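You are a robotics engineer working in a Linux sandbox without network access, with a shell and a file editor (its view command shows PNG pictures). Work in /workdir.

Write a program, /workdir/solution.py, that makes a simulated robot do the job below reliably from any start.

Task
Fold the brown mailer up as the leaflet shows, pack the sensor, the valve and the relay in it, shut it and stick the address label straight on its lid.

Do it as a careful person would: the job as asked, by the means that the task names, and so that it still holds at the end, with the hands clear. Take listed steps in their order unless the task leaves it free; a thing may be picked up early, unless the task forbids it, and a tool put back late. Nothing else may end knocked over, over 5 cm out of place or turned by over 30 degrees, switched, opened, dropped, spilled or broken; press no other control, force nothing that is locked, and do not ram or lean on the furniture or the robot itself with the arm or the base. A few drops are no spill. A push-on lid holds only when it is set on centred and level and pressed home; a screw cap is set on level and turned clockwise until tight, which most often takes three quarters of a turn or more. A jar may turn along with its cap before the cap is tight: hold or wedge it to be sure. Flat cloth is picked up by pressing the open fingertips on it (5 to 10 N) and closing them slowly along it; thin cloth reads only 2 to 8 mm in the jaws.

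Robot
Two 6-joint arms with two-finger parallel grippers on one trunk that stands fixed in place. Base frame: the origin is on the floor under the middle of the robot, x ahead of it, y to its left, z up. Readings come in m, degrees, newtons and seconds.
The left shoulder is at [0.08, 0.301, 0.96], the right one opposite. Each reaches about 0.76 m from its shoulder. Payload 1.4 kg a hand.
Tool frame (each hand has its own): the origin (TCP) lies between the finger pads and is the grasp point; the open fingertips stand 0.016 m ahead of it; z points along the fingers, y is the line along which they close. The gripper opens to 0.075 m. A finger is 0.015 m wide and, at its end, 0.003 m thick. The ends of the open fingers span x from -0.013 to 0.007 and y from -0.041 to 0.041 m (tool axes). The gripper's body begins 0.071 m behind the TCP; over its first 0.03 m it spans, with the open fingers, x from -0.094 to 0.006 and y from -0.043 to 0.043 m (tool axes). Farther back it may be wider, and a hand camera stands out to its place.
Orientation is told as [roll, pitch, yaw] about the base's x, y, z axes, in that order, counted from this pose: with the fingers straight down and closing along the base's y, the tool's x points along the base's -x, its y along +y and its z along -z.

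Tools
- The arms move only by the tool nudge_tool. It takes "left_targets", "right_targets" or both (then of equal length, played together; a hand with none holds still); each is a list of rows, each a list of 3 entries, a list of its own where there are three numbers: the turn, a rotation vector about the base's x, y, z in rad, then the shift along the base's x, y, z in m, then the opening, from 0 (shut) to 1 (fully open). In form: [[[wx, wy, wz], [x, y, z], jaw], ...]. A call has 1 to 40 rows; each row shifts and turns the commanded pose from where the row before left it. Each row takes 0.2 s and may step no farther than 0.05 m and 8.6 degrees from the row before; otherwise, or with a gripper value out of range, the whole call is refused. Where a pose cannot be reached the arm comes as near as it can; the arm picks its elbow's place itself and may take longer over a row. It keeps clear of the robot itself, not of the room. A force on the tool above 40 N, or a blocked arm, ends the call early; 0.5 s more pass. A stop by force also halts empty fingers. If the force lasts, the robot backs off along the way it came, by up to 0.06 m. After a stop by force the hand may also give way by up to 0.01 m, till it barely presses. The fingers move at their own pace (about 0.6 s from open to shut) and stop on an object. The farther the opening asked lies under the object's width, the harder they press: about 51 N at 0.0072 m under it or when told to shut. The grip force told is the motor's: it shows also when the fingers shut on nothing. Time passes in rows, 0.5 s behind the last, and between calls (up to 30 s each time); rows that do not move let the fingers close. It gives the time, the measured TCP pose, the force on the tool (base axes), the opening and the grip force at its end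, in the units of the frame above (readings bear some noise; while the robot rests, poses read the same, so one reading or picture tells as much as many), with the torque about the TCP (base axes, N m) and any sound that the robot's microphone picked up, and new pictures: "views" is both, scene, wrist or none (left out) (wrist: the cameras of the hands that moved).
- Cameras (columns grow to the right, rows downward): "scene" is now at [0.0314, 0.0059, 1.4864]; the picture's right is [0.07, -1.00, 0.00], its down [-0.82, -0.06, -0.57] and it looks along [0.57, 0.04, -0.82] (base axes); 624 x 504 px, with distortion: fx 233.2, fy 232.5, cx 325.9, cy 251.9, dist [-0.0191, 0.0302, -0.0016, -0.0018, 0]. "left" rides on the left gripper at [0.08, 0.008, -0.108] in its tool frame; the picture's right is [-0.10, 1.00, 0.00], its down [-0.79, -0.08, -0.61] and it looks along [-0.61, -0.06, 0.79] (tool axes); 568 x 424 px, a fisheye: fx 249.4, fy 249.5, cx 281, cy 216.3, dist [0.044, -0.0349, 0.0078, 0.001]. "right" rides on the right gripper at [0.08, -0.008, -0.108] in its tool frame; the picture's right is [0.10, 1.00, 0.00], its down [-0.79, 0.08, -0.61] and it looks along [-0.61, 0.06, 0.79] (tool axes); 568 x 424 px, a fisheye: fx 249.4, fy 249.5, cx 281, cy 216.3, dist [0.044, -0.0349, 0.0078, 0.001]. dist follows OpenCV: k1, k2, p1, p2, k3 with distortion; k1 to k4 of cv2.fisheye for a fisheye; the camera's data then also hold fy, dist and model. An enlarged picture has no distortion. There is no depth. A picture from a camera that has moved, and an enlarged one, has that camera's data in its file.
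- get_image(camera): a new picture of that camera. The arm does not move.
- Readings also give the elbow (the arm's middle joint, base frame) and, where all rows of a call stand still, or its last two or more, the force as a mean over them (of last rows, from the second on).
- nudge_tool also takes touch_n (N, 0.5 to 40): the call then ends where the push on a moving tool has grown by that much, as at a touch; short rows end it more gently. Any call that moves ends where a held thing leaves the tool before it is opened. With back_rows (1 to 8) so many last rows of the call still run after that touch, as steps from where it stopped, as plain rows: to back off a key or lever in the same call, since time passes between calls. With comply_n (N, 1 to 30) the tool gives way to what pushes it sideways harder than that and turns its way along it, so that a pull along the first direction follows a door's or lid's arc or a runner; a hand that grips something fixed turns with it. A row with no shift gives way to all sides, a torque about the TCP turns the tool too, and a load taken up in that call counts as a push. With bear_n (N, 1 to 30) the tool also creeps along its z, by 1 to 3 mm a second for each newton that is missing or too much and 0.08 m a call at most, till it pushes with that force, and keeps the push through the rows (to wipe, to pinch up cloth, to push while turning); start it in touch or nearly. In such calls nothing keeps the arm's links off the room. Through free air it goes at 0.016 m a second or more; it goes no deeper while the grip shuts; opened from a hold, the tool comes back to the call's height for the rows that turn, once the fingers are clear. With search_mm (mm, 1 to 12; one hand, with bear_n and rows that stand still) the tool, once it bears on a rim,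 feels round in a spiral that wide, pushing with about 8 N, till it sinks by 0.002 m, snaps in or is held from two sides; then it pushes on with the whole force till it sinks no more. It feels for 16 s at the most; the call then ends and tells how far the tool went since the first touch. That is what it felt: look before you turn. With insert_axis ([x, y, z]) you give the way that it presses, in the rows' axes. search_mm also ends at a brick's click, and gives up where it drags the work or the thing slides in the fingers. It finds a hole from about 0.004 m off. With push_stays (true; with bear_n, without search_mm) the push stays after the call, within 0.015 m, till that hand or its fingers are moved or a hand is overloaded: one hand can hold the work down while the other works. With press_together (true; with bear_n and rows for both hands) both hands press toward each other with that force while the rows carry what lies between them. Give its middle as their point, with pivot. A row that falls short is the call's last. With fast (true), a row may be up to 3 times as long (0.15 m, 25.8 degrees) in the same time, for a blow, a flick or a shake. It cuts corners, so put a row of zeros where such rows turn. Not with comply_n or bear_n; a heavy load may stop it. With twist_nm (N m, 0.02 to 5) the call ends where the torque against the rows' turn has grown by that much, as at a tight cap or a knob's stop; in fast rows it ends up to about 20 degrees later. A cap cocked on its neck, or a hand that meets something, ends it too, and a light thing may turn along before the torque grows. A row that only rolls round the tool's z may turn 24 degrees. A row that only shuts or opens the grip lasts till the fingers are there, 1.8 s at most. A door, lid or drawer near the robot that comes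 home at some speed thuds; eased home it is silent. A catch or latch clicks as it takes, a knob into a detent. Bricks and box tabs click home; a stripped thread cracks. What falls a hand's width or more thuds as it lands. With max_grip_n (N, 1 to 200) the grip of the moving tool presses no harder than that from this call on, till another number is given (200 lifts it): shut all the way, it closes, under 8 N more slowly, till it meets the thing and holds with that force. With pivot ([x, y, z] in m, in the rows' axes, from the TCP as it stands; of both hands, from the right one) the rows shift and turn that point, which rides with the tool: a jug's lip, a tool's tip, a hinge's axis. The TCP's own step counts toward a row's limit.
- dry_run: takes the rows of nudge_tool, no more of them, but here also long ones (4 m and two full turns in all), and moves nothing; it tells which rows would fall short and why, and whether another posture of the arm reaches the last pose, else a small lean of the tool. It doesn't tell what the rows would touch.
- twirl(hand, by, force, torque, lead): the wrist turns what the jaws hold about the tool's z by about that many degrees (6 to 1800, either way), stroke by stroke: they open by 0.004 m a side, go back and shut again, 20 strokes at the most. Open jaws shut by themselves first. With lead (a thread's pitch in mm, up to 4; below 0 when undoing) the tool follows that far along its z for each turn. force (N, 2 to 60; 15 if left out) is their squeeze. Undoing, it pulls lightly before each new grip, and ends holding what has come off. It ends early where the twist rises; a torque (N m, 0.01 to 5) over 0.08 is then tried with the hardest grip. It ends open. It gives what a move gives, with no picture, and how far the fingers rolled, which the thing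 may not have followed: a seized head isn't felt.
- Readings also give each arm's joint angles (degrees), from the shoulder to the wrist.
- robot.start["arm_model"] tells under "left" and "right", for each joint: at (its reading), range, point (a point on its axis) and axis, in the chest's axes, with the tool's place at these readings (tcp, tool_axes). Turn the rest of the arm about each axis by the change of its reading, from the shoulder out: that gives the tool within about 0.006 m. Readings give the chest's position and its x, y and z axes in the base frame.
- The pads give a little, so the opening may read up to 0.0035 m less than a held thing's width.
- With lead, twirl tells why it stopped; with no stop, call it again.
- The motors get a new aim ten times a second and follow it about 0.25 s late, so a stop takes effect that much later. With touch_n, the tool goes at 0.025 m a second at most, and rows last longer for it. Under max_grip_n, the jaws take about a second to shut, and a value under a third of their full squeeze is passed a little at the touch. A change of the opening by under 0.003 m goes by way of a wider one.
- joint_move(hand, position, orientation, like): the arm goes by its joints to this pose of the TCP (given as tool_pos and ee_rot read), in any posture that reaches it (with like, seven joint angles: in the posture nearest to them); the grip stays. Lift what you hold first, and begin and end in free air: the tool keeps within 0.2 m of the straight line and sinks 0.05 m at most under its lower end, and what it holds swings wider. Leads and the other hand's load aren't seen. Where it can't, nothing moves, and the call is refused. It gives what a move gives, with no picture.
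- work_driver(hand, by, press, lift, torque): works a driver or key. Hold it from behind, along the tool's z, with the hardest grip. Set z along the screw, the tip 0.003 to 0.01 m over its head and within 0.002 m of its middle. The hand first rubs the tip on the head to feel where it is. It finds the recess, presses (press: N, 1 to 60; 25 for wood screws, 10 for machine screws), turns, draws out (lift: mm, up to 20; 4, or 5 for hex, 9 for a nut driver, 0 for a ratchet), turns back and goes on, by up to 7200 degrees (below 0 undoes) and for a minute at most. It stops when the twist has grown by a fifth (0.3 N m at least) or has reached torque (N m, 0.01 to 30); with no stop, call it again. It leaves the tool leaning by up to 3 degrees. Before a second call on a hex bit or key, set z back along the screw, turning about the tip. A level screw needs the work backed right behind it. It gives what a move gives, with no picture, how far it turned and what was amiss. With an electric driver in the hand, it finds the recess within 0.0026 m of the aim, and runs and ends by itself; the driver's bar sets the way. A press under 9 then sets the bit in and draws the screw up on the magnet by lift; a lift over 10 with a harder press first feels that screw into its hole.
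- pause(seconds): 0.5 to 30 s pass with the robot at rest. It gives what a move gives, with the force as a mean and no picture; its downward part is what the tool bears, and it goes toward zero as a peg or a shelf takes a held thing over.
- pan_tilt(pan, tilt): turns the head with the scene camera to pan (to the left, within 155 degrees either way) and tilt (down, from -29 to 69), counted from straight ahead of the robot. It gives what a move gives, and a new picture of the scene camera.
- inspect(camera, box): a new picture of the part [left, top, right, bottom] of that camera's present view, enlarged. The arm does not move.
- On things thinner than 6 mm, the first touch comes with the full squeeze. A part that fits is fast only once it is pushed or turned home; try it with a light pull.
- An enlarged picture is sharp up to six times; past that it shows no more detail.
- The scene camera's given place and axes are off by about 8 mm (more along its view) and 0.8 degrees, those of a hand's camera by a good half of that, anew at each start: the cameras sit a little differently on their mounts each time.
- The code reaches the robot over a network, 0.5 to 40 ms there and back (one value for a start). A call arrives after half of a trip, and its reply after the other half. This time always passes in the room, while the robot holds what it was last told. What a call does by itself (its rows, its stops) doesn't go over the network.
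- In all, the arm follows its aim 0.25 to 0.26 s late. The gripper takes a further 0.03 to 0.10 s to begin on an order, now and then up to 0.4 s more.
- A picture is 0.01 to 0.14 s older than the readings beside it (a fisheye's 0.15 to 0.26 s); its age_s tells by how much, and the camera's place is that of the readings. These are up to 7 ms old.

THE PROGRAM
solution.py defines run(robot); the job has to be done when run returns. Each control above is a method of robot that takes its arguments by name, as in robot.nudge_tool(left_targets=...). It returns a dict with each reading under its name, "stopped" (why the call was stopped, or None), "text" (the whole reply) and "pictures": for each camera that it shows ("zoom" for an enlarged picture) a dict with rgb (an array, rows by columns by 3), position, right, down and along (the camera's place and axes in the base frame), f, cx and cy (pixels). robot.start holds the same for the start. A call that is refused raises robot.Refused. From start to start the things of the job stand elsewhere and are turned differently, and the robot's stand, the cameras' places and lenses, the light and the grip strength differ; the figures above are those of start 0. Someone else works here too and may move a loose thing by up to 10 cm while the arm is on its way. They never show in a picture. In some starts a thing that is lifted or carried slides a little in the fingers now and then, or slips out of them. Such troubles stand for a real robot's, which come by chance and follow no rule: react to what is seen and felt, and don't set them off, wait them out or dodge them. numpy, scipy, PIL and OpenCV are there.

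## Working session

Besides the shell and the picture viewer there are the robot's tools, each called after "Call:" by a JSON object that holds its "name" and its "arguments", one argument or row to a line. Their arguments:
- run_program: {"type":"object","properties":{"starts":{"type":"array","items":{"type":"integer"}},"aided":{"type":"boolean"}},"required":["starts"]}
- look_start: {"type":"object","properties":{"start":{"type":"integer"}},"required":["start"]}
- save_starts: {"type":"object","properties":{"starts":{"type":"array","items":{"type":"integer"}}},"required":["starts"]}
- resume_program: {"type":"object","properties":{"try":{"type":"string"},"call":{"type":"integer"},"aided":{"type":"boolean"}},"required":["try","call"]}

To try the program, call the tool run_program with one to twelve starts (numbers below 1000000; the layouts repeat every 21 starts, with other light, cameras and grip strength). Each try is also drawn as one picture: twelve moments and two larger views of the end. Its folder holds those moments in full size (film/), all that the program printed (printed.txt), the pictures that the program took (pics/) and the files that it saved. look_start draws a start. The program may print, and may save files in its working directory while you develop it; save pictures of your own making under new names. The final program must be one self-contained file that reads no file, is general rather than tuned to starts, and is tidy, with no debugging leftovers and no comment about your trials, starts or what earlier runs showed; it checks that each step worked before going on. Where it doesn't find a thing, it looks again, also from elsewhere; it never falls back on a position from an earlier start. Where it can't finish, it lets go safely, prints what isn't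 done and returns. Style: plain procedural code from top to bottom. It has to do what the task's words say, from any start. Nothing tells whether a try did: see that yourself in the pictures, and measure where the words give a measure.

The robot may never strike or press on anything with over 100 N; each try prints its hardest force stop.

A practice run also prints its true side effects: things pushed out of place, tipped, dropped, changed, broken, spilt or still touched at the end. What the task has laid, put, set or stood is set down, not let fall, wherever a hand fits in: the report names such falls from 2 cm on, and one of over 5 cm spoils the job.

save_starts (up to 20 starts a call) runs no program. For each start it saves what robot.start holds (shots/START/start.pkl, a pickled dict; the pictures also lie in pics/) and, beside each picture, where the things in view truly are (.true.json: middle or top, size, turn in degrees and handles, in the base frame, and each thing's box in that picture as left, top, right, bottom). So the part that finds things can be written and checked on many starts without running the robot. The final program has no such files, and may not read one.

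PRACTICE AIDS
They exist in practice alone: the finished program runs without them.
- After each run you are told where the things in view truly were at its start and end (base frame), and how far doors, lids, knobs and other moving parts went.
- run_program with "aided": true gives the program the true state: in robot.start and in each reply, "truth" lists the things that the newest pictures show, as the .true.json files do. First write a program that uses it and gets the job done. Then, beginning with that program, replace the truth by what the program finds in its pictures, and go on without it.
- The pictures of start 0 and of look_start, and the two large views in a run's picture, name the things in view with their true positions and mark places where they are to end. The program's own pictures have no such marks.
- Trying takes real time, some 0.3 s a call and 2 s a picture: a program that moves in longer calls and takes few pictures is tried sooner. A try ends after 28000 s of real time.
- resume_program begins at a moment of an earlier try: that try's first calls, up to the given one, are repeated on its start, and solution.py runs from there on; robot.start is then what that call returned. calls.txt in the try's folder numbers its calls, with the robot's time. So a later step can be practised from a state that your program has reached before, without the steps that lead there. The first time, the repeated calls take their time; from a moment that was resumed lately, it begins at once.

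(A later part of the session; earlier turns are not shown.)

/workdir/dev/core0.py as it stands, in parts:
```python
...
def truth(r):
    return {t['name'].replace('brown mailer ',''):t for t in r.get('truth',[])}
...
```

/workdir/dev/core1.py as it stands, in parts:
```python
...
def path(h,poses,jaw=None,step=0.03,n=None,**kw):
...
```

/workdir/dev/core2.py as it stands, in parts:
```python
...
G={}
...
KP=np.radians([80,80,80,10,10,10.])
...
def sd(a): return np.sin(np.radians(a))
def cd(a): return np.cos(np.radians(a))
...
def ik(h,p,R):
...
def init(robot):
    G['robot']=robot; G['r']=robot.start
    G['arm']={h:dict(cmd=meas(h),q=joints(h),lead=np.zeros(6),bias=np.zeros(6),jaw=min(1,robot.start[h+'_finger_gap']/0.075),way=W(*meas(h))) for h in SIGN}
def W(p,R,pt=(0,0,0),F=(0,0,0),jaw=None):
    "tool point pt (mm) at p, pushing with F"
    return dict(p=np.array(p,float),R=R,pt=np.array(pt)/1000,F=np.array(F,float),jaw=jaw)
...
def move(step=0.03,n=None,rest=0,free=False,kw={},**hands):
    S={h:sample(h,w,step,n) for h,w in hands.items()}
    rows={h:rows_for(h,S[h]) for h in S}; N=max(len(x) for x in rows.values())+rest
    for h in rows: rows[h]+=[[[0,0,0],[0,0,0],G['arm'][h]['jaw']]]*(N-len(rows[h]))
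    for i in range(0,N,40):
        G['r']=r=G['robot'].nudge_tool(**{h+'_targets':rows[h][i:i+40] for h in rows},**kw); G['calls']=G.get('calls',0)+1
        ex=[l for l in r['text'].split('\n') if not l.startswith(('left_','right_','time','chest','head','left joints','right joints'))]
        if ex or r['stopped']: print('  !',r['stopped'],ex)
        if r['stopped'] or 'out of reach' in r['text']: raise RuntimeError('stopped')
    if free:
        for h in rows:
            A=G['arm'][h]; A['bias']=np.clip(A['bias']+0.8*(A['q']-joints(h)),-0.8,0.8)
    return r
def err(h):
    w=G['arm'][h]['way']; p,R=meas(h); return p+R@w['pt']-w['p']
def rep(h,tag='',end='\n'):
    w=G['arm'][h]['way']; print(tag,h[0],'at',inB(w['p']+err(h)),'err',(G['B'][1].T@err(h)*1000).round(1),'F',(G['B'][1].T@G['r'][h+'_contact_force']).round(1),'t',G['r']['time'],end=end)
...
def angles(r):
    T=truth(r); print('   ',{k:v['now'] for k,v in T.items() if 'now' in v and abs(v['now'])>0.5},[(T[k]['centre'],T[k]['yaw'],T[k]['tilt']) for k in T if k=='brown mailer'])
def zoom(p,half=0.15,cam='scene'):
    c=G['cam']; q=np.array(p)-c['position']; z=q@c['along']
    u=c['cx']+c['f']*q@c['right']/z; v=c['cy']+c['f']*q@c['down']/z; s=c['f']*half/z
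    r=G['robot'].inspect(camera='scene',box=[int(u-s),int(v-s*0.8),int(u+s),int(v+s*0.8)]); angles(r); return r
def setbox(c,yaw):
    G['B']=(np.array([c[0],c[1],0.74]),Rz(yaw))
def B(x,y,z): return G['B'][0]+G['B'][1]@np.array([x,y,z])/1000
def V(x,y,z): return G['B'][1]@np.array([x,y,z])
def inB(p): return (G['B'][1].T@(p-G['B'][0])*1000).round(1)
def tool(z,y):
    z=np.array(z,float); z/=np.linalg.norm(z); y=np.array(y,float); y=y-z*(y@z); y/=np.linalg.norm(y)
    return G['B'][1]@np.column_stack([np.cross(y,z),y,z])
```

View /workdir/scratch/m.png

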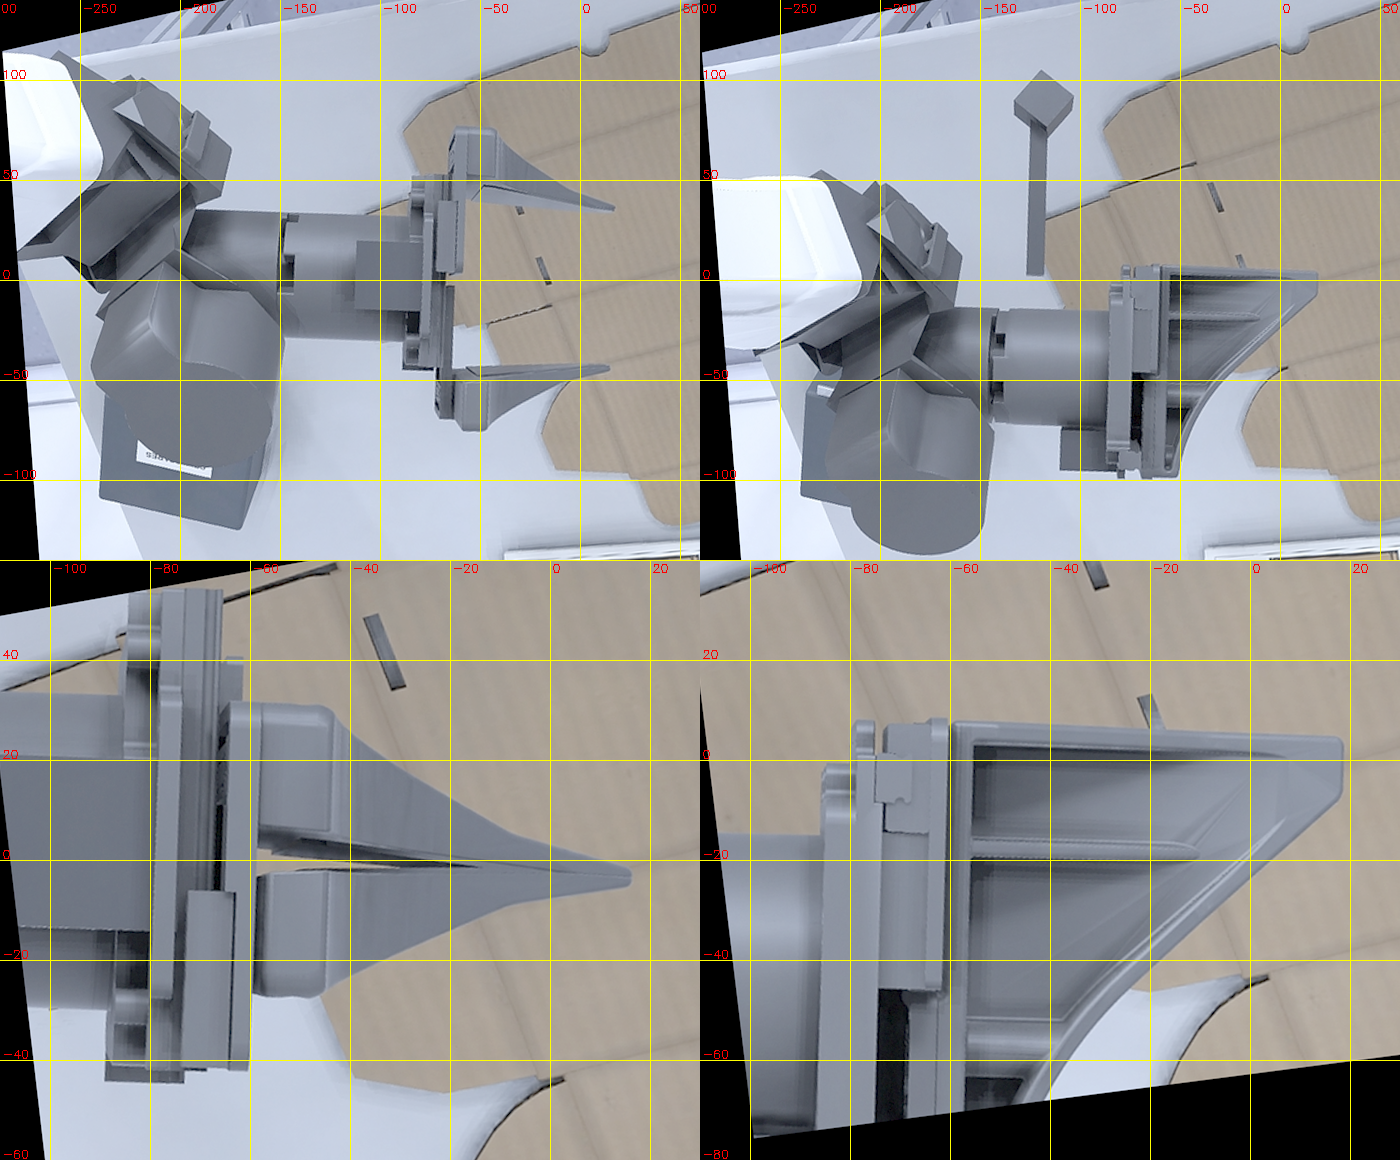

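```bash
cd /workdir; python3 - <<'E'
s=open('dev/core2.py').read()
s=s.replace("if not l.startswith((","if l and not l.startswith((")
s=s.replace("[(T[k]['centre'],T[k]['yaw'],T[k]['tilt']) for k in T if k=='brown mailer'])","[(inB(np.array(T[k]['centre'])).tolist(),T[k]['yaw'],T[k]['tilt']) for k in T if k=='brown mailer'])")
s=s.replace("def zoom(p,half=0.15,cam='scene'):\n","def zoom(p,half=0.15,cam='scene'):\n    if G.get('sur'): r=G['robot'].inspect(); angles(r); return r\n")
open('dev/core2.py','w').write(s)
E
cat > dev/go.py <<'E'
"python3 dev/go.py prog.py [film dt] [python lines run afterwards]"
import sys,time,traceback; sys.path.insert(0,'/workdir/dev')
from sur import *
exec(open('/workdir/dev/core2.py').read()); G['sur']=True; SUR={}
exec(open(sys.argv[1]).read())
rb=Robot(**SUR); rb.start['pictures']['scene']=None; rb.film(float(sys.argv[2]) if len(sys.argv)>2 else 2)
try: run(rb)
except Exception: print(traceback.format_exc()[-400:])
print('T',round(rb.d.time),{k:float(v) for k,v in rb.hits.items()})
exec(sys.argv[3] if len(sys.argv)>3 else 'rb.sheet()')
E
cat > dev/e8.py <<'E'
SUR=dict(pose=(0.411,0.009,-79))
def run(robot):
    init(robot); G['cam']=robot.start['pictures']['scene']
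    setbox([0.411,0.009],-79)
    X=-35
    Rr=tool([-sd(25),-sd(20),-cd(30)],[0,1,0]); tr=[0,0,16]
    lean=5
    R=tool([0,sd(lean),-cd(lean)],[0,-1,0]); tip=[0,37.5,16]
    print(ik('left',B(X,-124,20),R),ik('right',B(X,20,20),Rr))
    def z(): return zoom(B(0,-60,20),0.12)
    move(right=[W(B(X+20,35,120),Rr,tr,jaw=0),W(B(X+10,35,30),Rr,tr)],left=[W(B(X,-132,80),R,tip,jaw=1),W(B(X,-132,30),R,tip)],rest=1)
    move(right=[W(B(X+10,35,15),Rr,tr)],left=[W(B(X,-132,15),R,tip)],step=0.005,free=True)
    move(right=[W(B(X+10,35,3),Rr,tr),W(B(X+10,35,3),Rr,tr,V(0,0,-18))],left=[W(B(X,-132,0),R,tip),W(B(X,-132,0),R,tip,V(0,0,-1))],step=0.005)
    z0=inB(G['arm']['left']['way']['p']+err('left'))[2]; rep('left'); rep('right')
    def rad(a,f): return W(B(X,-59-63*cd(a),z0+63*sd(a)),R,tip,V(0,f*cd(a)-2*sd(a),-f*sd(a)+2*cd(a)))
    f=11
    move(left=[W(B(X,-132,z0),R,tip,V(0,2,-2)),W(B(X,-122,z0),R,tip,V(0,3,-2)),W(B(X,-122,z0),R,tip,V(0,f,-2))],step=0.003); rep('left','in')
    for a in (10,20,30,45):
        move(left=[rad(a,f)],step=0.004); rep('left',a,''); r=z()
    def arc(a,r=52,F=0): return W(B(X,-59-r*cd(a)-2*sd(a),2+r*sd(a)),R,tip,V(0,F*sd(a),F*cd(a)))
    move(left=[arc(45,55,3)]+[arc(a,52,3) for a in range(55,96,10)],step=0.006); rep('left',95,''); z(); rep('right')
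    move(left=[arc(a) for a in range(85,24,-10)],step=0.01); rep('left','free',''); z()
    robot.pause(seconds=20); z()
E
python3 dev/go.py dev/e8.py 1.5 "rb.sheet(views=((-60,25),))"
```

```text
[ 50.1833  28.5155 124.9441  24.1256  94.3795 151.091 ] [ 29.796   77.4426  40.9053  73.8756  60.064  100.961 ]
  LIMIT right [22. 57. 48. 91. 69. 77.]
  LIMIT right [23. 64. 38. 94. 67. 83.]
  LIMIT right [ 25.  76.  16. 103.  64.  90.]
  LIMIT right [ 26.  78.  14. 102.  61.  97.]
  LIMIT right [ 27.  81.  14. 100.  61.  97.]
  LIMIT right [27. 83. 14. 97. 61. 98.]
  LIMIT right [27. 86. 14. 94. 61. 98.]
  LIMIT right [27. 88. 14. 92. 61. 98.]
  LIMIT left [ 37.  13. 118.  45.  93. 121.]
  LIMIT left [ 40.  15. 118.  44.  93. 129.]
  LIMIT left [ 43.  17. 117.  43.  94. 138.]
  LIMIT left [ 46.  19. 116.  42.  94. 147.]
  LIMIT left [ 46.  22. 118.  37.  94. 147.]
  LIMIT left [ 46.  26. 120.  32.  94. 147.]
  ! force []
Traceback (most recent call last):
  File "/workdir/dev/go.py", line 7, in <module>
    try: run(rb)
         ~~~^^^^
  File "<string>", line 11, in run
  File "<string>", line 73, in move
RuntimeError: stopped

T 2 {}
```

View /workdir/scratch/m.png

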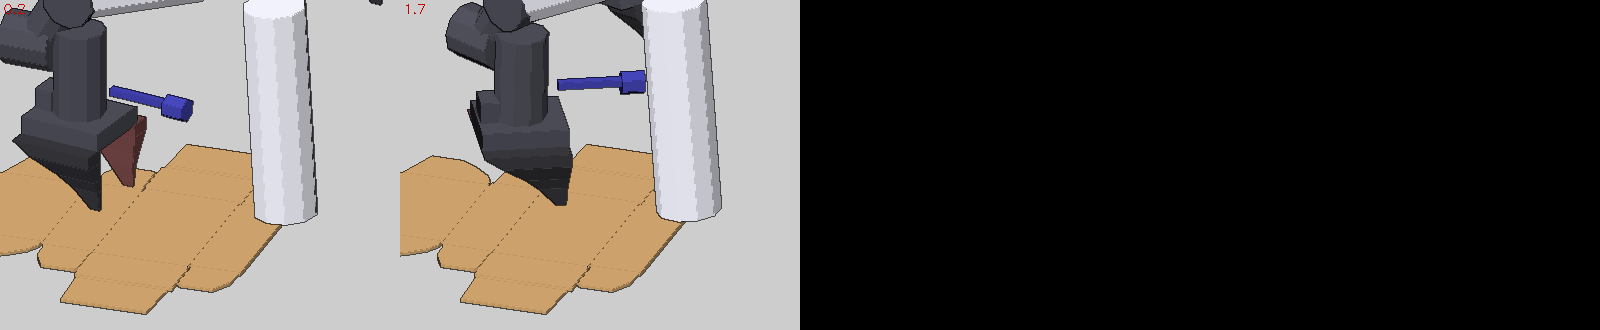

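```bash
cd /workdir; cat > dev/tops.py <<'E'
import pickle,numpy as np,cv2,sys
def proj(c,P):
    d=P-c['position']; z=d@c['along']; x=d@c['right']/z; y=d@c['down']/z; k=c['dist']; r=x*x+y*y; g=1+k[0]*r+k[1]*r*r
    return c['cx']+c['f']*(x*g+2*k[2]*x*y+k[3]*(r+2*x*x)),c['cy']+c['fy']*(y*g+k[2]*(r+2*y*y)+2*k[3]*x*y)
I=[]
for n in range(20):
    st=pickle.load(open(f'shots/{n}/start.pkl','rb')); c=st['pictures']['scene']; s=330
    X,Y=np.meshgrid(np.arange(0.88,0.1,-1/s),np.arange(0.6,-0.6,-1/s),indexing='ij')
    u,v=proj(c,np.stack([X,Y,X*0+0.74],-1)); im=cv2.remap(c['rgb'],u.astype('f4'),v.astype('f4'),cv2.INTER_CUBIC)
    im=np.clip(im*(220/np.percentile(im,90)),0,255).astype('u1')
    for x in(0.2,0.3): cv2.line(im,(150,int((0.88-x)*s)),(250,int((0.88-x)*s)),(255,255,0),1)
    cv2.drawMarker(im,(int(0.6*s),int((0.88-0.35)*s)),(255,0,0),0,10)
    cv2.putText(im,str(n),(3,18),0,0.6,(255,0,0),2); I.append(im)
cv2.imwrite('scratch/m.png',np.vstack([np.hstack(I[i:i+4]) for i in range(0,20,4)])[...,::-1])
E
python3 dev/tops.py
```

```text
(no output)
```

View /workdir/scratch/m.png

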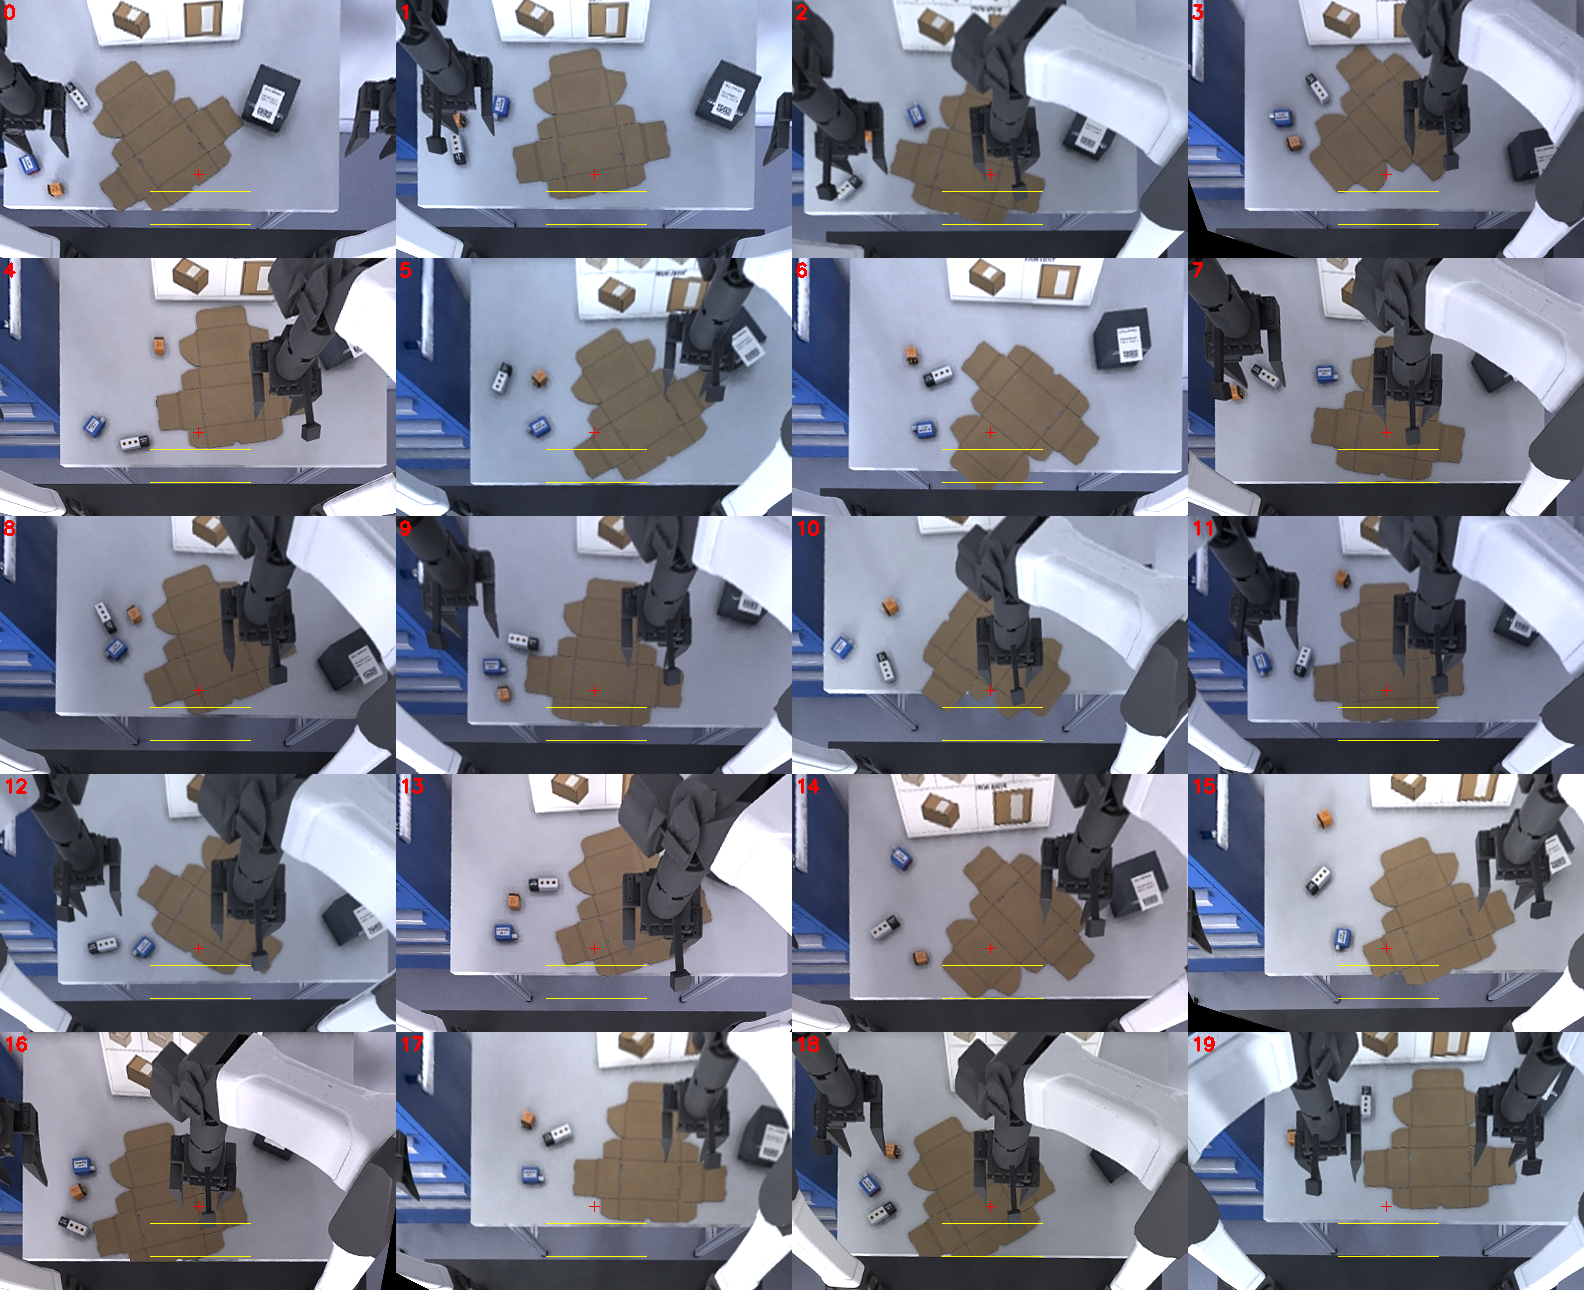

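```bash
cd /workdir
cat > dev/e8.py <<'E'
SUR=dict(pose=(0.411,0.009,-79))
def run(robot):
    init(robot); G['cam']=robot.start['pictures']['scene']
    setbox([0.411,0.009],-79)
    X=-35
    Rr=tool([-sd(30),0,-cd(30)],[0,-1,0]); tr=[0,0,16]; H=(X+15,38)
    lean=5
    R=tool([0,sd(lean),-cd(lean)],[0,1,0]); tip=[0,-37.5,16]
    def z(): return zoom(B(0,-60,20),0.12)
    move(right=[W(B(H[0]+30,H[1],120),Rr,tr,jaw=0),W(B(*H,30),Rr,tr)],left=[W(B(X-40,-132,80),R,tip,jaw=1),W(B(X,-132,30),R,tip)],rest=1)
    move(right=[W(B(*H,15),Rr,tr)],left=[W(B(X,-132,15),R,tip)],step=0.005,free=True)
    move(right=[W(B(*H,3),Rr,tr),W(B(*H,3),Rr,tr,V(0,0,-18))],left=[W(B(X,-132,0),R,tip),W(B(X,-132,0),R,tip,V(0,0,-1))],step=0.005)
    z0=inB(G['arm']['left']['way']['p']+err('left'))[2]; rep('left'); rep('right')
    def rad(a,f): return W(B(X,-59-63*cd(a),z0+63*sd(a)),R,tip,V(0,f*cd(a)-2*sd(a),-f*sd(a)+2*cd(a)))
    f=11
    move(left=[W(B(X,-132,z0),R,tip,V(0,2,-2)),W(B(X,-122,z0),R,tip,V(0,3,-2)),W(B(X,-122,z0),R,tip,V(0,f,-2))],step=0.003); rep('left','in')
    for a in (12,25,40):
        move(left=[rad(a,f)],step=0.004); rep('left',a,''); r=z()
    R2=tool([0,sd(50),-cd(50)],[0,1,0])
    move(left=[W(B(X,-135,45),R,tip)],step=0.01)
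    move(left=[W(B(X,-145,45),R2,tr,jaw=0),W(B(X,-140,15),R2,tr)],step=0.015); r=z()
    if truth(r)['front wall']['now']<8: return
    def arc(a,r=50,F=0): return W(B(X,-59-r*cd(a)-3*sd(a),1.5+r*sd(a)-3*cd(a)),R2 if a<100 else tool([0,sd(30),-cd(30)],[0,1,0]),tr,V(0,F*sd(a),F*cd(a)))
    move(left=[W(B(X,-135,5),R2,tr),W(B(X,-117,5),R2,tr),arc(20,56,1)]+[arc(a,52,2) for a in range(30,61,10)],step=0.006); rep('left',60,''); z()
    move(left=[arc(a,52,3) for a in range(70,91,10)],step=0.006); rep('left',90,''); z(); rep('right')
    move(left=[arc(a) for a in range(80,24,-10)],step=0.01); rep('left','free',''); z()
    robot.pause(seconds=20); z()
    move(left=[arc(a,52,3) for a in range(30,91,10)],step=0.008); rep('left',90,''); z()
    robot.pause(seconds=20); z()
    move(left=[arc(a) for a in range(80,24,-10)],step=0.01); rep('left','free',''); z()
    move(left=[arc(a,52,4) for a in range(30,121,10)],step=0.008); rep('left',120,''); z()
    move(right=[W(B(*H,15),Rr,tr),W(B(H[0]+120,H[1],100),Rr,tr)],step=0.01); z()
    move(left=[arc(a,52,6) for a in range(130,171,10)],step=0.006); rep('left',170,''); z()
    move(left=[arc(a,52) for a in range(160,59,-10)],step=0.008); rep('left','free',''); z()
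    robot.pause(seconds=20); z()
E
python3 dev/go.py dev/e8.py 1.5 "rb.sheet(views=((-90,15),),c=(0.37,0,0.85),n=16)"
```

```text
  ! force []
Traceback (most recent call last):
  File "/workdir/dev/go.py", line 7, in <module>
    try: run(rb)
         ~~~^^^^
  File "<string>", line 10, in run
  File "<string>", line 73, in move
RuntimeError: stopped

T 4 {}
```

View /workdir/scratch/m.png

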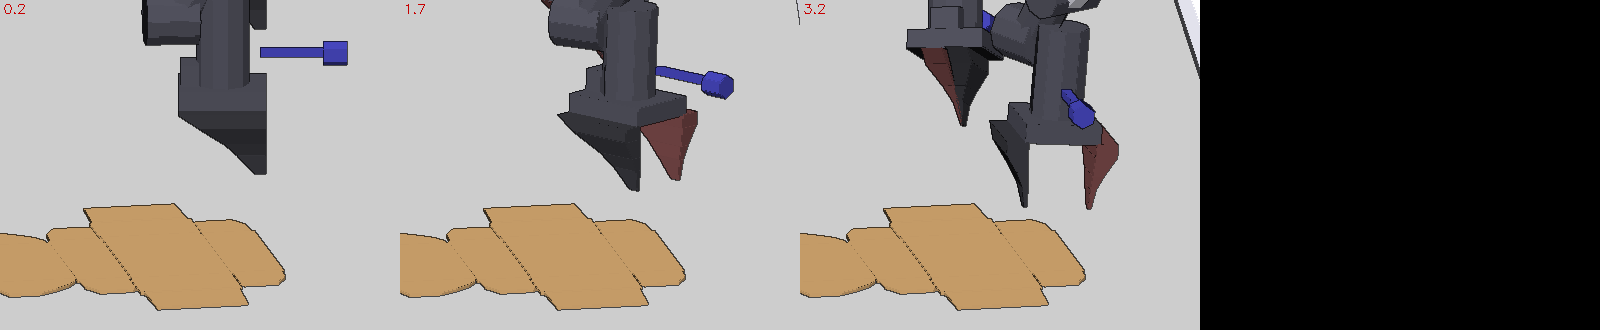

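```bash
cd /workdir; python3 dev/go.py dev/e8.py 1.5 "
for h in SIGN: print(h,rb.q(h),rb.qt[h],rb.force(h),G['arm'][h]['q'])
print([(rb.m.geom(c.geom[0]).name,rb.m.geom(c.geom[1]).name) for c in rb.d.contact if 'table' not in rb.m.geom(c.geom[0]).name])
" | tail -5
```

```text
T 4 {}
left [ 52.7092  39.2796  96.8994  41.625   94.474  -26.381 ] [ 52.7148  39.2984  96.8903  41.6297  94.4841 -26.3721] [-0.0763  0.1432  0.0376 -0.0365 -0.0187 -0.0069] [ 52.7297  39.3798  96.8037  41.5989  94.4825 -26.3571]
right [ 31.9667  43.031   69.4322  55.0192  63.3293 -62.9046] [ 31.7318  42.4432  70.0805  54.9787  63.5011 -62.4118] [ 9.372   5.4064  2.0036 -1.4884  2.2003  0.9376] [ 35.7248  54.1902  71.1219  41.1119  62.9889 -62.    ]
[]
```

```bash
cd /workdir; python3 - <<'E'
s=open('dev/sur.py').read()
s=s.replace("J=np.hstack([np.cross(ax,p-P),ax]); return -np.linalg.solve(J,KP*np.radians(s.qt[h]-s.q(h)))","J=np.cross(ax,p-P); v=s.m.joint(h+'0').dofadr[0]; return np.r_[-np.linalg.lstsq(J,KP*np.radians(s.qt[h]-s.q(h))-KD*s.d.qvel[v:v+6],rcond=None)[0],0,0,0]")
open('dev/sur.py','w').write(s)
E
python3 dev/go.py dev/e8.py 1.5 "rb.sheet(views=((-90,15),),c=(0.37,0,0.85),n=16)"
```

```text
 l at [ -35.6 -132.3    0.2] err [-0.6 -0.3  0.2] F [0.3 1.  5.4] t 9.7
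 r at [-20.   37.7   5.7] err [-0.  -0.3  2.7] F [ 0.8  0.1 22.7] t 9.7
in l at [ -38.  -118.7    0.3] err [-3.   3.3  0.1] F [ -2.3 -13.3   6.3] t 12.0
12 l at [ -40.4 -109.5   13.8] err [-5.4 11.1  0.5] F [-1.3 -9.8 -4. ] t 13.4    {'front wall': 11.7} [([-0.9, 11.3, 1.4], -80.8, 0)]
25 l at [ -40.  -106.4   23.7] err [-5.   9.7 -3.1] F [-1.  -9.1 -3.2] t 14.8    {'front wall': 20.1, 'lid': -0.6} [([-0.9, 11.7, 1.4], -80.8, 0)]
40 l at [ -39.7 -102.4   31.9] err [-4.7  4.9 -8.8] F [-0.8 -7.7 -3. ] t 16.3    {'front wall': 27.0, 'lid': -0.7} [([-0.9, 12.1, 1.4], -80.8, 0)]
    {'front wall': 7.7, 'back wall': 0.6, 'lid': -0.8} [([-0.9, 12.1, 1.4], -80.8, 0)]
T 20 {'left finger / right palm': 10.6}
```

View /workdir/scratch/m.png

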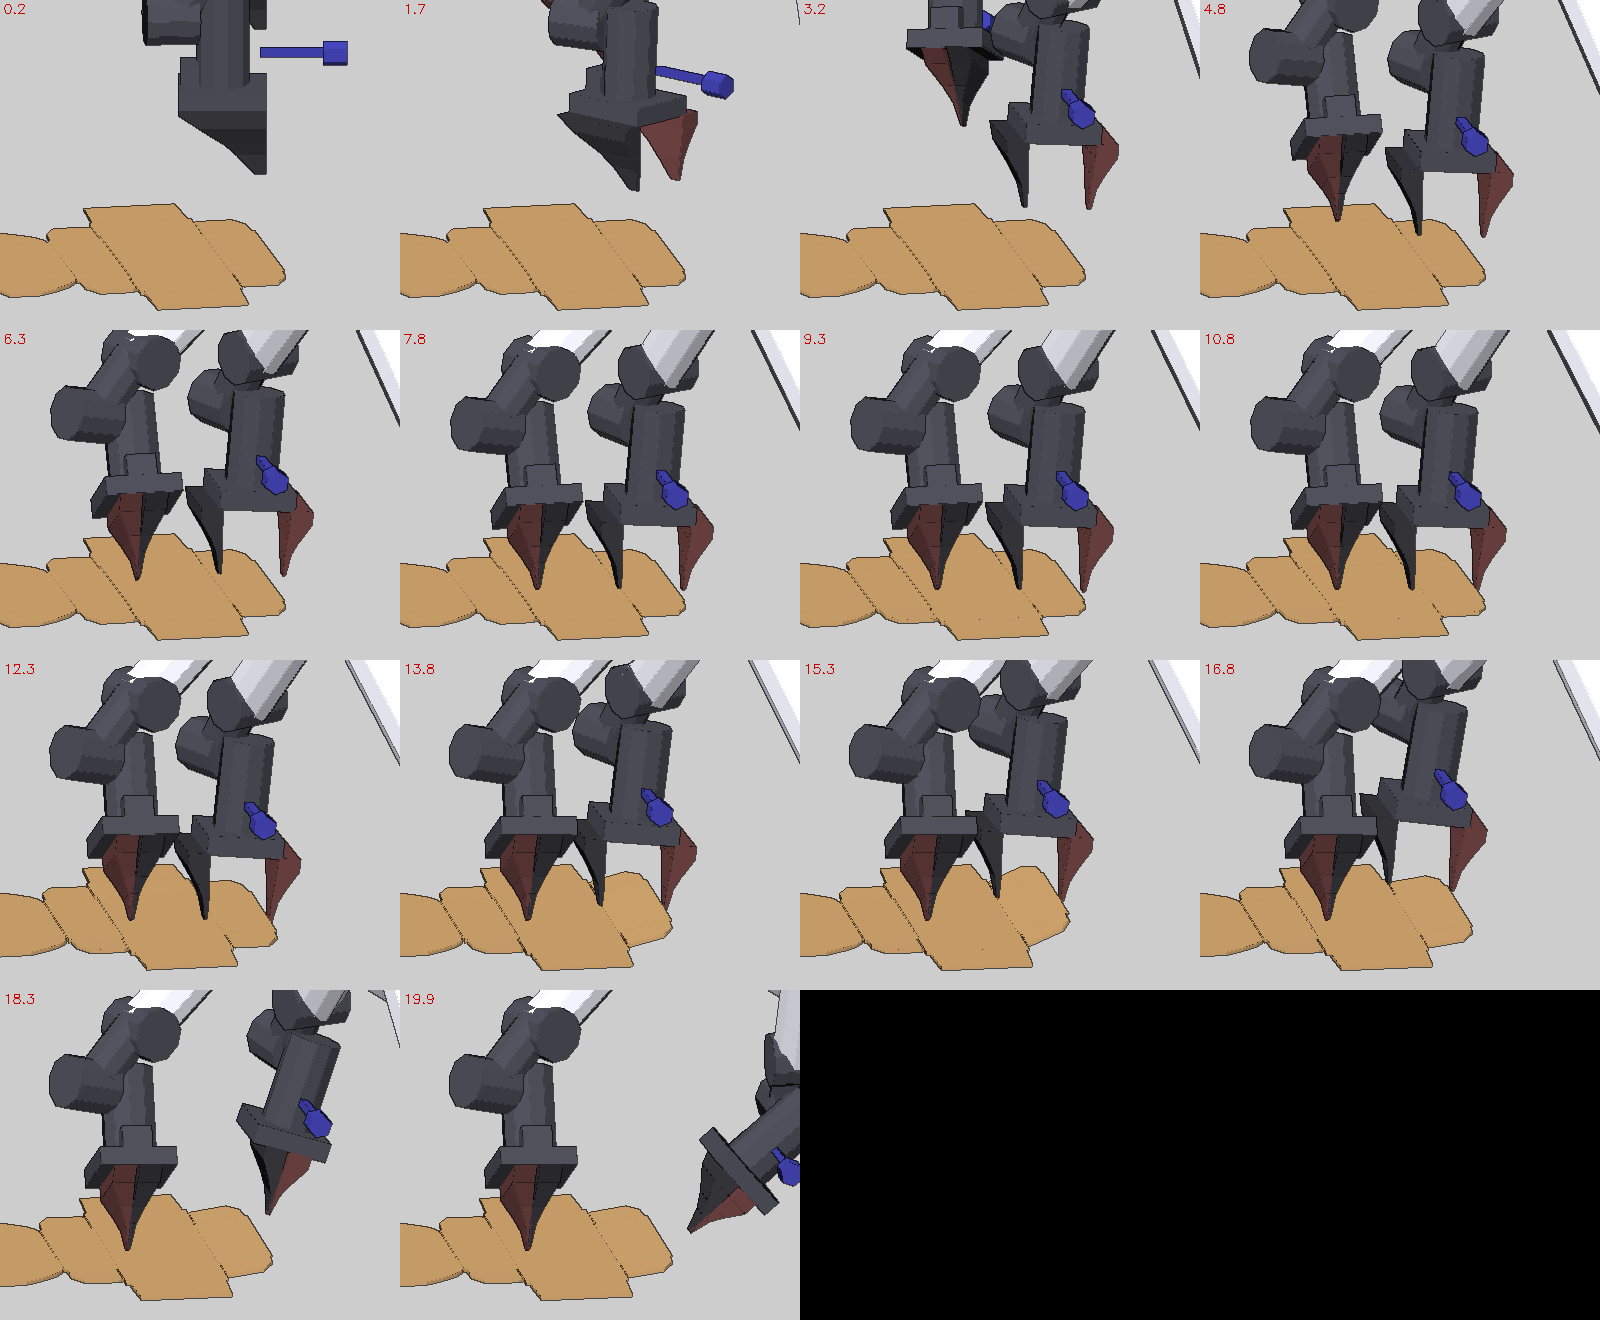

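```bash
cd /workdir; python3 - <<'E'
s=open('dev/e8.py').read()
s=s.replace("Rr=tool([-sd(30),0,-cd(30)],[0,-1,0]); tr=[0,0,16]; H=(X+15,38)","Rr=tool([-sd(42),-0.1,-cd(42)],[0,-1,0]); tr=[0,0,16]; H=(X+15,42)")
s=s.replace("R=tool([0,sd(lean),-cd(lean)],[0,1,0]); tip","R=tool([0.3,sd(lean),-cd(lean)],[0,1,0]); tip").replace("lean=5","lean=7").replace("f=11","f=9").replace("(12,25,40)","(12,25,40,52)")
open('dev/e8.py','w').write(s)
E
python3 dev/go.py dev/e8.py 1.5 "rb.sheet(views=((-90,15),),c=(0.37,0,0.85),n=16)"
```

```text
 l at [ -35.5 -132.3    2. ] err [-0.5 -0.3  2. ] F [-1.   0.4  7.6] t 9.9
 r at [-19.8  42.    6.7] err [ 0.2 -0.   3.7] F [ 1. -0. 23.] t 9.9
in l at [ -37.6 -122.7    2. ] err [-2.6 -0.7 -0. ] F [ -3.4 -12.6   8.3] t 12.0
12 l at [ -39.3 -119.4   14.6] err [-4.3  1.2 -0.5] F [-0.4 -8.6 -4.8] t 13.4    {'front wall': 11.0, 'lid': -0.6, 'left back ear': 0.6} [([-0.8, 2.1, 1.4], -79.7, 0)]
25 l at [ -39.1 -115.7   26.1] err [-4.1  0.4 -2.6] F [ 0.2 -7.8 -4.1] t 14.8    {'front wall': 20.8, 'lid': -0.7, 'left back ear': 0.6, 'right back ear': 0.6} [([-0.8, 2.5, 1.4], -79.7, 0)]
40 l at [-41.  -90.1  38. ] err [-6.  17.2 -4.5] F [ 0.1  0.1 -4.5] t 16.3    {'front wall': 9.6, 'back wall': 0.7, 'lid': -0.9} [([-1.0, 2.9, 1.4], -79.8, 0)]
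52 l at [-42.3 -84.6  43.9] err [-7.3 13.2 -7.8] F [-0.  -2.5 -2.9] t 17.7    {'front wall': 9.4, 'back wall': 0.6, 'lid': -0.8} [([-1.1, 3.0, 1.4], -79.8, 0)]
    {'front wall': 9.4, 'back wall': 0.7, 'lid': -0.9} [([-1.2, 3.0, 1.4], -79.8, 0)]
60 l at [-35.5 -91.8  44.7] err [-0.5 -4.2 -0.4] F [ 3.1 -3.  -4.6] t 26.0    {'front wall': 52.3, 'back wall': 0.6, 'lid': -0.8, 'left back ear': 0.6, 'right back ear': 0.6} [([-1.2, 3.4, 1.4], -79.8, 0)]
90 l at [-35.1 -64.2  55.6] err [-0.1 -2.2  2.1] F [ 1.  -5.  -2.3] t 27.7    {'front wall': 82.4, 'back wall': 0.7, 'lid': -0.9, 'left back ear': 0.6, 'right back ear': 0.6} [([-1.2, 3.8, 1.4], -79.8, 0)]
 r at [-21.8  46.4   6.7] err [-1.8  4.4  3.7] F [ 0.9 -0.  22.5] t 27.7
free l at [ -35.  -103.7   23.9] err [0.  0.1 0. ] F [-3.7 -1.2  5.4] t 29.7    {'front wall': 38.8, 'back wall': 0.7, 'lid': -0.9} [([-1.3, 4.0, 1.4], -79.8, 0)]
    {'front wall': 38.8, 'back wall': 0.7, 'lid': -0.9} [([-1.3, 4.0, 1.4], -79.8, 0)]
90 l at [-34.5 -64.3  55. ] err [ 0.5 -2.3  1.5] F [ 1.4 -4.7 -2.7] t 35.0    {'front wall': 81.7, 'back wall': 0.6, 'lid': -0.9, 'left back ear': 0.6, 'right back ear': 0.6} [([-1.3, 4.3, 1.4], -79.9, 0)]
    {'front wall': 80.6, 'back wall': 0.6, 'lid': -0.8, 'left back ear': 0.6, 'right back ear': 0.6} [([-1.3, 4.7, 1.4], -79.9, 0)]
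free l at [ -35.  -103.7   23.9] err [0.  0.1 0. ] F [-3.7 -1.2  5.4] t 39.0    {'front wall': 38.8, 'back wall': 0.7, 'lid': -0.9} [([-1.4, 4.9, 1.4], -79.9, 0)]
120 l at [-34.  -35.7  53.1] err [ 1.  -0.1  5.1] F [-3.6 -9.   9.6] t 44.2    {'front wall': 110.8, 'back wall': 0.7, 'lid': -0.9, 'left back ear': 0.6, 'right back ear': 0.6} [([-1.5, 5.6, 1.4], -79.9, 0)]
    {'front wall': 57.4, 'back wall': 1.2} [([4.6, 61.9, 2.9], -82.3, 1)]
170 l at [-41.7 -17.4   0.7] err [ -6.7  -9.1 -12.8] F [-3.5 -5.2  8.6] t 51.9    {'front wall': 54.8} [([3.6, 76.4, 1.5], -83.5, 0)]
free l at [-35.2 -87.6  44.9] err [-0.2  0.  -0.1] F [0.9 1.4 3.4] t 57.6    {'front wall': 54.8} [([3.6, 76.4, 1.5], -83.5, 0)]
    {'front wall': 54.8} [([3.6, 76.4, 1.5], -83.5, 0)]
T 60 {'left finger / right palm': 0.8, 'front wall / left finger': 1.5}
```

```bash
cd /workdir; python3 - <<'E'
s=open('dev/e8.py').read()
i=s.index("    move(right=[W(B(*H,15),Rr,tr),W(B(H[0]+120")
s=s[:i]+'''    for top in (150,175):
        move(left=[arc(a,52,6) for a in range(top-25,top+1,5)],step=0.006); rep('left',top,''); z()
        move(left=[arc(a,52) for a in range(top-10,59,-10)],step=0.008); rep('left','free',''); z()
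        if top<170: move(left=[arc(a,52,2) for a in range(70,141,10)],step=0.008)
    robot.pause(seconds=20); z()
    R3=tool([0.3,sd(15),-cd(15)],[0,1,0])
    def inn(a,r=52,F=0): return W(B(X,-59-r*cd(a)+5*sd(a),1.5+r*sd(a)+5*cd(a)),R3,tr,V(0,-F*sd(a),-F*cd(a)))
    move(left=[W(B(X,-95,85),R3,tr),W(B(X,-45,85),R3,tr),inn(100)],step=0.01)
    for low in (60,30,5):
        move(left=[inn(a,52,3) for a in range(80,low-1,-5)],step=0.008); rep('left',low,''); z()
        move(left=[inn(a) for a in range(low+5,101,5)],step=0.01); rep('left','free',''); z()
'''
s=s.replace("(12,25,40,52)","(12,25,36)")
open('dev/e8.py','w').write(s)
E
python3 dev/go.py dev/e8.py 1.5 "rb.sheet(views=((-90,15),),c=(0.37,0,0.85),n=16)" | tail -14 | cut -c1-150; cat dev/core2.py dev/e8.py > solution.py
```

```text
free l at [ -35.  -103.7   23.9] err [0.  0.1 0. ] F [-3.7 -1.2  5.4] t 37.2    {'front wall': 38.9, 'back wall': 0.7, 'lid': -0.9} [([-1.4, 5.0, 1.4]
120 l at [-34.  -35.6  53.2] err [1.  0.  5.1] F [-3.6 -9.   9.6] t 42.4    {'front wall': 110.7, 'back wall': 0.7, 'lid': -0.9, 'left back ear': 0.6,
150 l at [-33.5 -12.7  36.6] err [1.5 2.8 6.5] F [-3.5 -8.  12.9] t 44.2    {'front wall': 140.2, 'back wall': 0.8, 'lid': -1.0, 'left front ear': -4.
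free l at [-35.3 -87.6  44.9] err [-0.3  0.  -0.2] F [0.8 1.4 3.4] t 49.1    {'front wall': 71.4, 'back wall': 0.7, 'lid': -0.9} [([-1.5, 6.2, 1.4], -
175 l at [-33.8  -5.8  24.6] err [ 1.2  1.7 15.6] F [-4.1 -7.9 18.6] t 55.4    {'front wall': 154.7, 'back wall': 0.9, 'lid': -1.2, 'left front ear': 
free l at [-35.1 -83.7  47.2] err [-0.1  0.  -0.1] F [1.3 1.7 3.3] t 61.2    {'front wall': 79.5, 'back wall': 0.7, 'lid': -0.9} [([-1.6, 7.1, 1.4], -
    {'front wall': 79.5, 'back wall': 0.7, 'lid': -0.9} [([-1.6, 7.1, 1.4], -79.9, 0)]
60 l at [-37.7 -83.7  45.2] err [-2.7 -3.  -3.8] F [ 3.6  6.2 -5.7] t 69.1    {'front wall': 49.7, 'back wall': 0.7, 'lid': -0.9} [([-1.7, 7.1, 1.4], 
free l at [-34.9 -45.   51.9] err [0.1 0.1 0. ] F [-3.3 -3.9  5.4] t 71.5    {'front wall': 67.6, 'back wall': 0.7, 'lid': -0.9} [([-1.7, 7.1, 1.4], -
30 l at [-37.6 -97.3  31.5] err [-2.6  4.2 -0.3] F [-0.8  3.2  6.9] t 74.6    {'front wall': 29.4, 'back wall': 0.6, 'lid': -0.9} [([-1.7, 6.8, 1.4], 
free l at [-34.9 -45.   51.9] err [0.1 0.1 0. ] F [-3.3 -3.9  5.4] t 78.2    {'front wall': 56.2, 'back wall': 0.7, 'lid': -0.9} [([-1.6, 6.7, 1.4], -
5 l at [ -38.7 -106.5   12. ] err [-3.7  3.8  1. ] F [-1.   1.6  8.7] t 82.4    {'front wall': 7.3, 'back wall': 0.6, 'lid': -0.8} [([-1.7, 6.5, 1.4],
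free l at [-34.9 -45.   51.9] err [0.1 0.1 0. ] F [-3.3 -3.9  5.4] t 86.9    {'front wall': 43.8, 'back wall': 0.7, 'lid': -0.9} [([-1.7, 6.5, 1.4], -
T 87 {}
```

Call:
{"name": "run_program", "arguments": {
  "starts": [1],
  "aided": true
}}

```text
start 1: the program crashed; ended at 12 s after 5 calls; force stops 0; side effects: parcel is still touched; parcel front is still touched; picture: runs/019_start1/film.png
truly, at the start (base frame, m): brown mailer middle [0.411, 0.009, 0.741], turned -79.0 degrees; sensor middle [0.532, 0.277, 0.748], turned 169.0 degrees; brown mailer inside top [0.415, 0.01, 0.743], turned -79.0 degrees; valve middle [0.412, 0.402, 0.749], turned -170.0 degrees; relay middle [0.496, 0.401, 0.75], turned -95.0 degrees; address label middle [0.513, -0.358, 0.815], turned -112.0 degrees; brown mailer left inner wall middle [0.375, 0.203, 0.741], turned to 0.0 degrees (shut 90.0, open 0.0); brown mailer left wall top middle [0.381, 0.168, 0.741], turned to 0.0 degrees (shut 90.0, open 0.0); brown mailer left outer wall middle [0.388, 0.133, 0.741], turned to -0.0 degrees (shut 90.0, open 0.0); brown mailer left front ear middle [0.301, 0.107, 0.741], turned to -0.0 degrees (shut 90.0, open 0.0); brown mailer left back ear middle [0.478, 0.14, 0.741], turned to 0.0 degrees (shut 90.0, open 0.0); label feeder middle [0.548, -0.372, 0.777], turned -112.0 degrees; brown mailer left lid wing middle [0.57, 0.147, 0.741], turned to 0.0 degrees (shut 90.0, open 0.0); brown mailer front wall middle [0.321, -0.008, 0.741], turned to 0.0 degrees (shut 90.0, open 0.0); brown mailer right inner wall middle [0.447, -0.185, 0.741], turned to 0.0 degrees (shut 90.0, open 0.0); brown mailer back wall middle [0.501, 0.026, 0.741], turned to -0.0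 degrees (shut 90.0, open 0.0)
truly, at the end (base frame, m): brown mailer middle [0.411, 0.01, 0.741], turned -79.0 degrees; sensor middle [0.532, 0.277, 0.748], turned 169.0 degrees; brown mailer inside top [0.415, 0.01, 0.743], turned -79.0 degrees; valve middle [0.412, 0.402, 0.749], turned -170.0 degrees; relay middle [0.496, 0.401, 0.75], turned -95.0 degrees; address label middle [0.513, -0.358, 0.815], turned -112.0 degrees; brown mailer front wall middle [0.321, -0.007, 0.742], turned to 0.0 degrees (shut 90.0, open 0.0); brown mailer back wall middle [0.501, 0.026, 0.741], turned to 0.0 degrees (shut 90.0, open 0.0); brown mailer left front ear middle [0.301, 0.107, 0.742], turned to 0.0 degrees (shut 90.0, open 0.0); brown mailer left back ear middle [0.479, 0.14, 0.741], turned to 0.0 degrees (shut 90.0, open 0.0); brown mailer left outer wall middle [0.388, 0.133, 0.741], turned to 0.0 degrees (shut 90.0, open 0.0); brown mailer right back ear middle [0.521, -0.088, 0.741], turned to 0.0 degrees (shut 90.0, open 0.0); brown mailer lid middle [0.59, 0.043, 0.742], turned to 0.0 degrees (shut 90.0, open 0.0); brown mailer right outer wall middle [0.434, -0.114, 0.742], turned to 0.0 degrees (shut 90.0, open 0.0); brown mailer right front ear middle [0.344, -0.121, 0.742], turned to -0.0 degrees (shut 90.0, open 0.0); brown mailer left wall top middle [0.382, 0.169, 0.742], turned to -0.0 degrees (shut 90.0, open 0.0)
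truly, parts that move: brown mailer left inner wall turns from 90 (shut) to 0 (open) degrees: 0 at the start, 0 to 0 on the way, 0 at the end; brown mailer left wall top turns from 90 (shut) to 0 (open) degrees: 0 at the start, 0 to 0 on the way, -0 at the end; brown mailer left outer wall turns from 90 (shut) to 0 (open) degrees: -0 at the start, -0 to -0 on the way, 0 at the end; brown mailer left front ear turns from 90 (shut) to 0 (open) degrees: -0 at the start, -0 to -0 on the way, 0 at the end; brown mailer left back ear turns from 90 (shut) to 0 (open) degrees: 0 at the start, 0 to 0 on the way, 0 at the end; brown mailer left lid wing turns from 90 (shut) to 0 (open) degrees: 0 at the start, 0 to 0 on the way, 0 at the end; brown mailer front wall turns from 90 (shut) to 0 (open) degrees: 0 at the start, 0 to 0 on the way, 0 at the end; brown mailer right inner wall turns from 90 (shut) to 0 (open) degrees: 0 at the start, 0 to 0 on the way, 0 at the end
 l at [ -36.3 -133.    -0.2] err [-1.3 -1.  -0.2] F [-1.7 -0.2  4.7] t 9.6
 r at [-16.8  39.2   3.9] err [ 3.2 -2.8  0.9] F [ 1.6 -2.1 22.6] t 9.6
in l at [ -35.9 -118.1   -0.1] err [-0.9  3.9  0.1] F [-1.4 -8.5  1.2] t 11.7
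  ! None ['left hand out of reach, approached as far as the arm can: row 1 (row 1: the arm would meet the other arm; short by 0.011 m and 1.0 degrees)']
Traceback (most recent call last):
  File "solution.py", line 116, in run
    move(left=[rad(a,f)],step=0.004); rep('left',a,''); r=z()
    ~~~~^^^^^^^^^^^^^^^^^^^^^^^^^^^^
  File "solution.py", line 73, in move
    if r['stopped'] or 'out of reach' in r['text']: raise RuntimeError('stopped')
                                                    ^^^^^^^^^^^^^^^^^^^^^^^^^^^^^
RuntimeError: stopped
```

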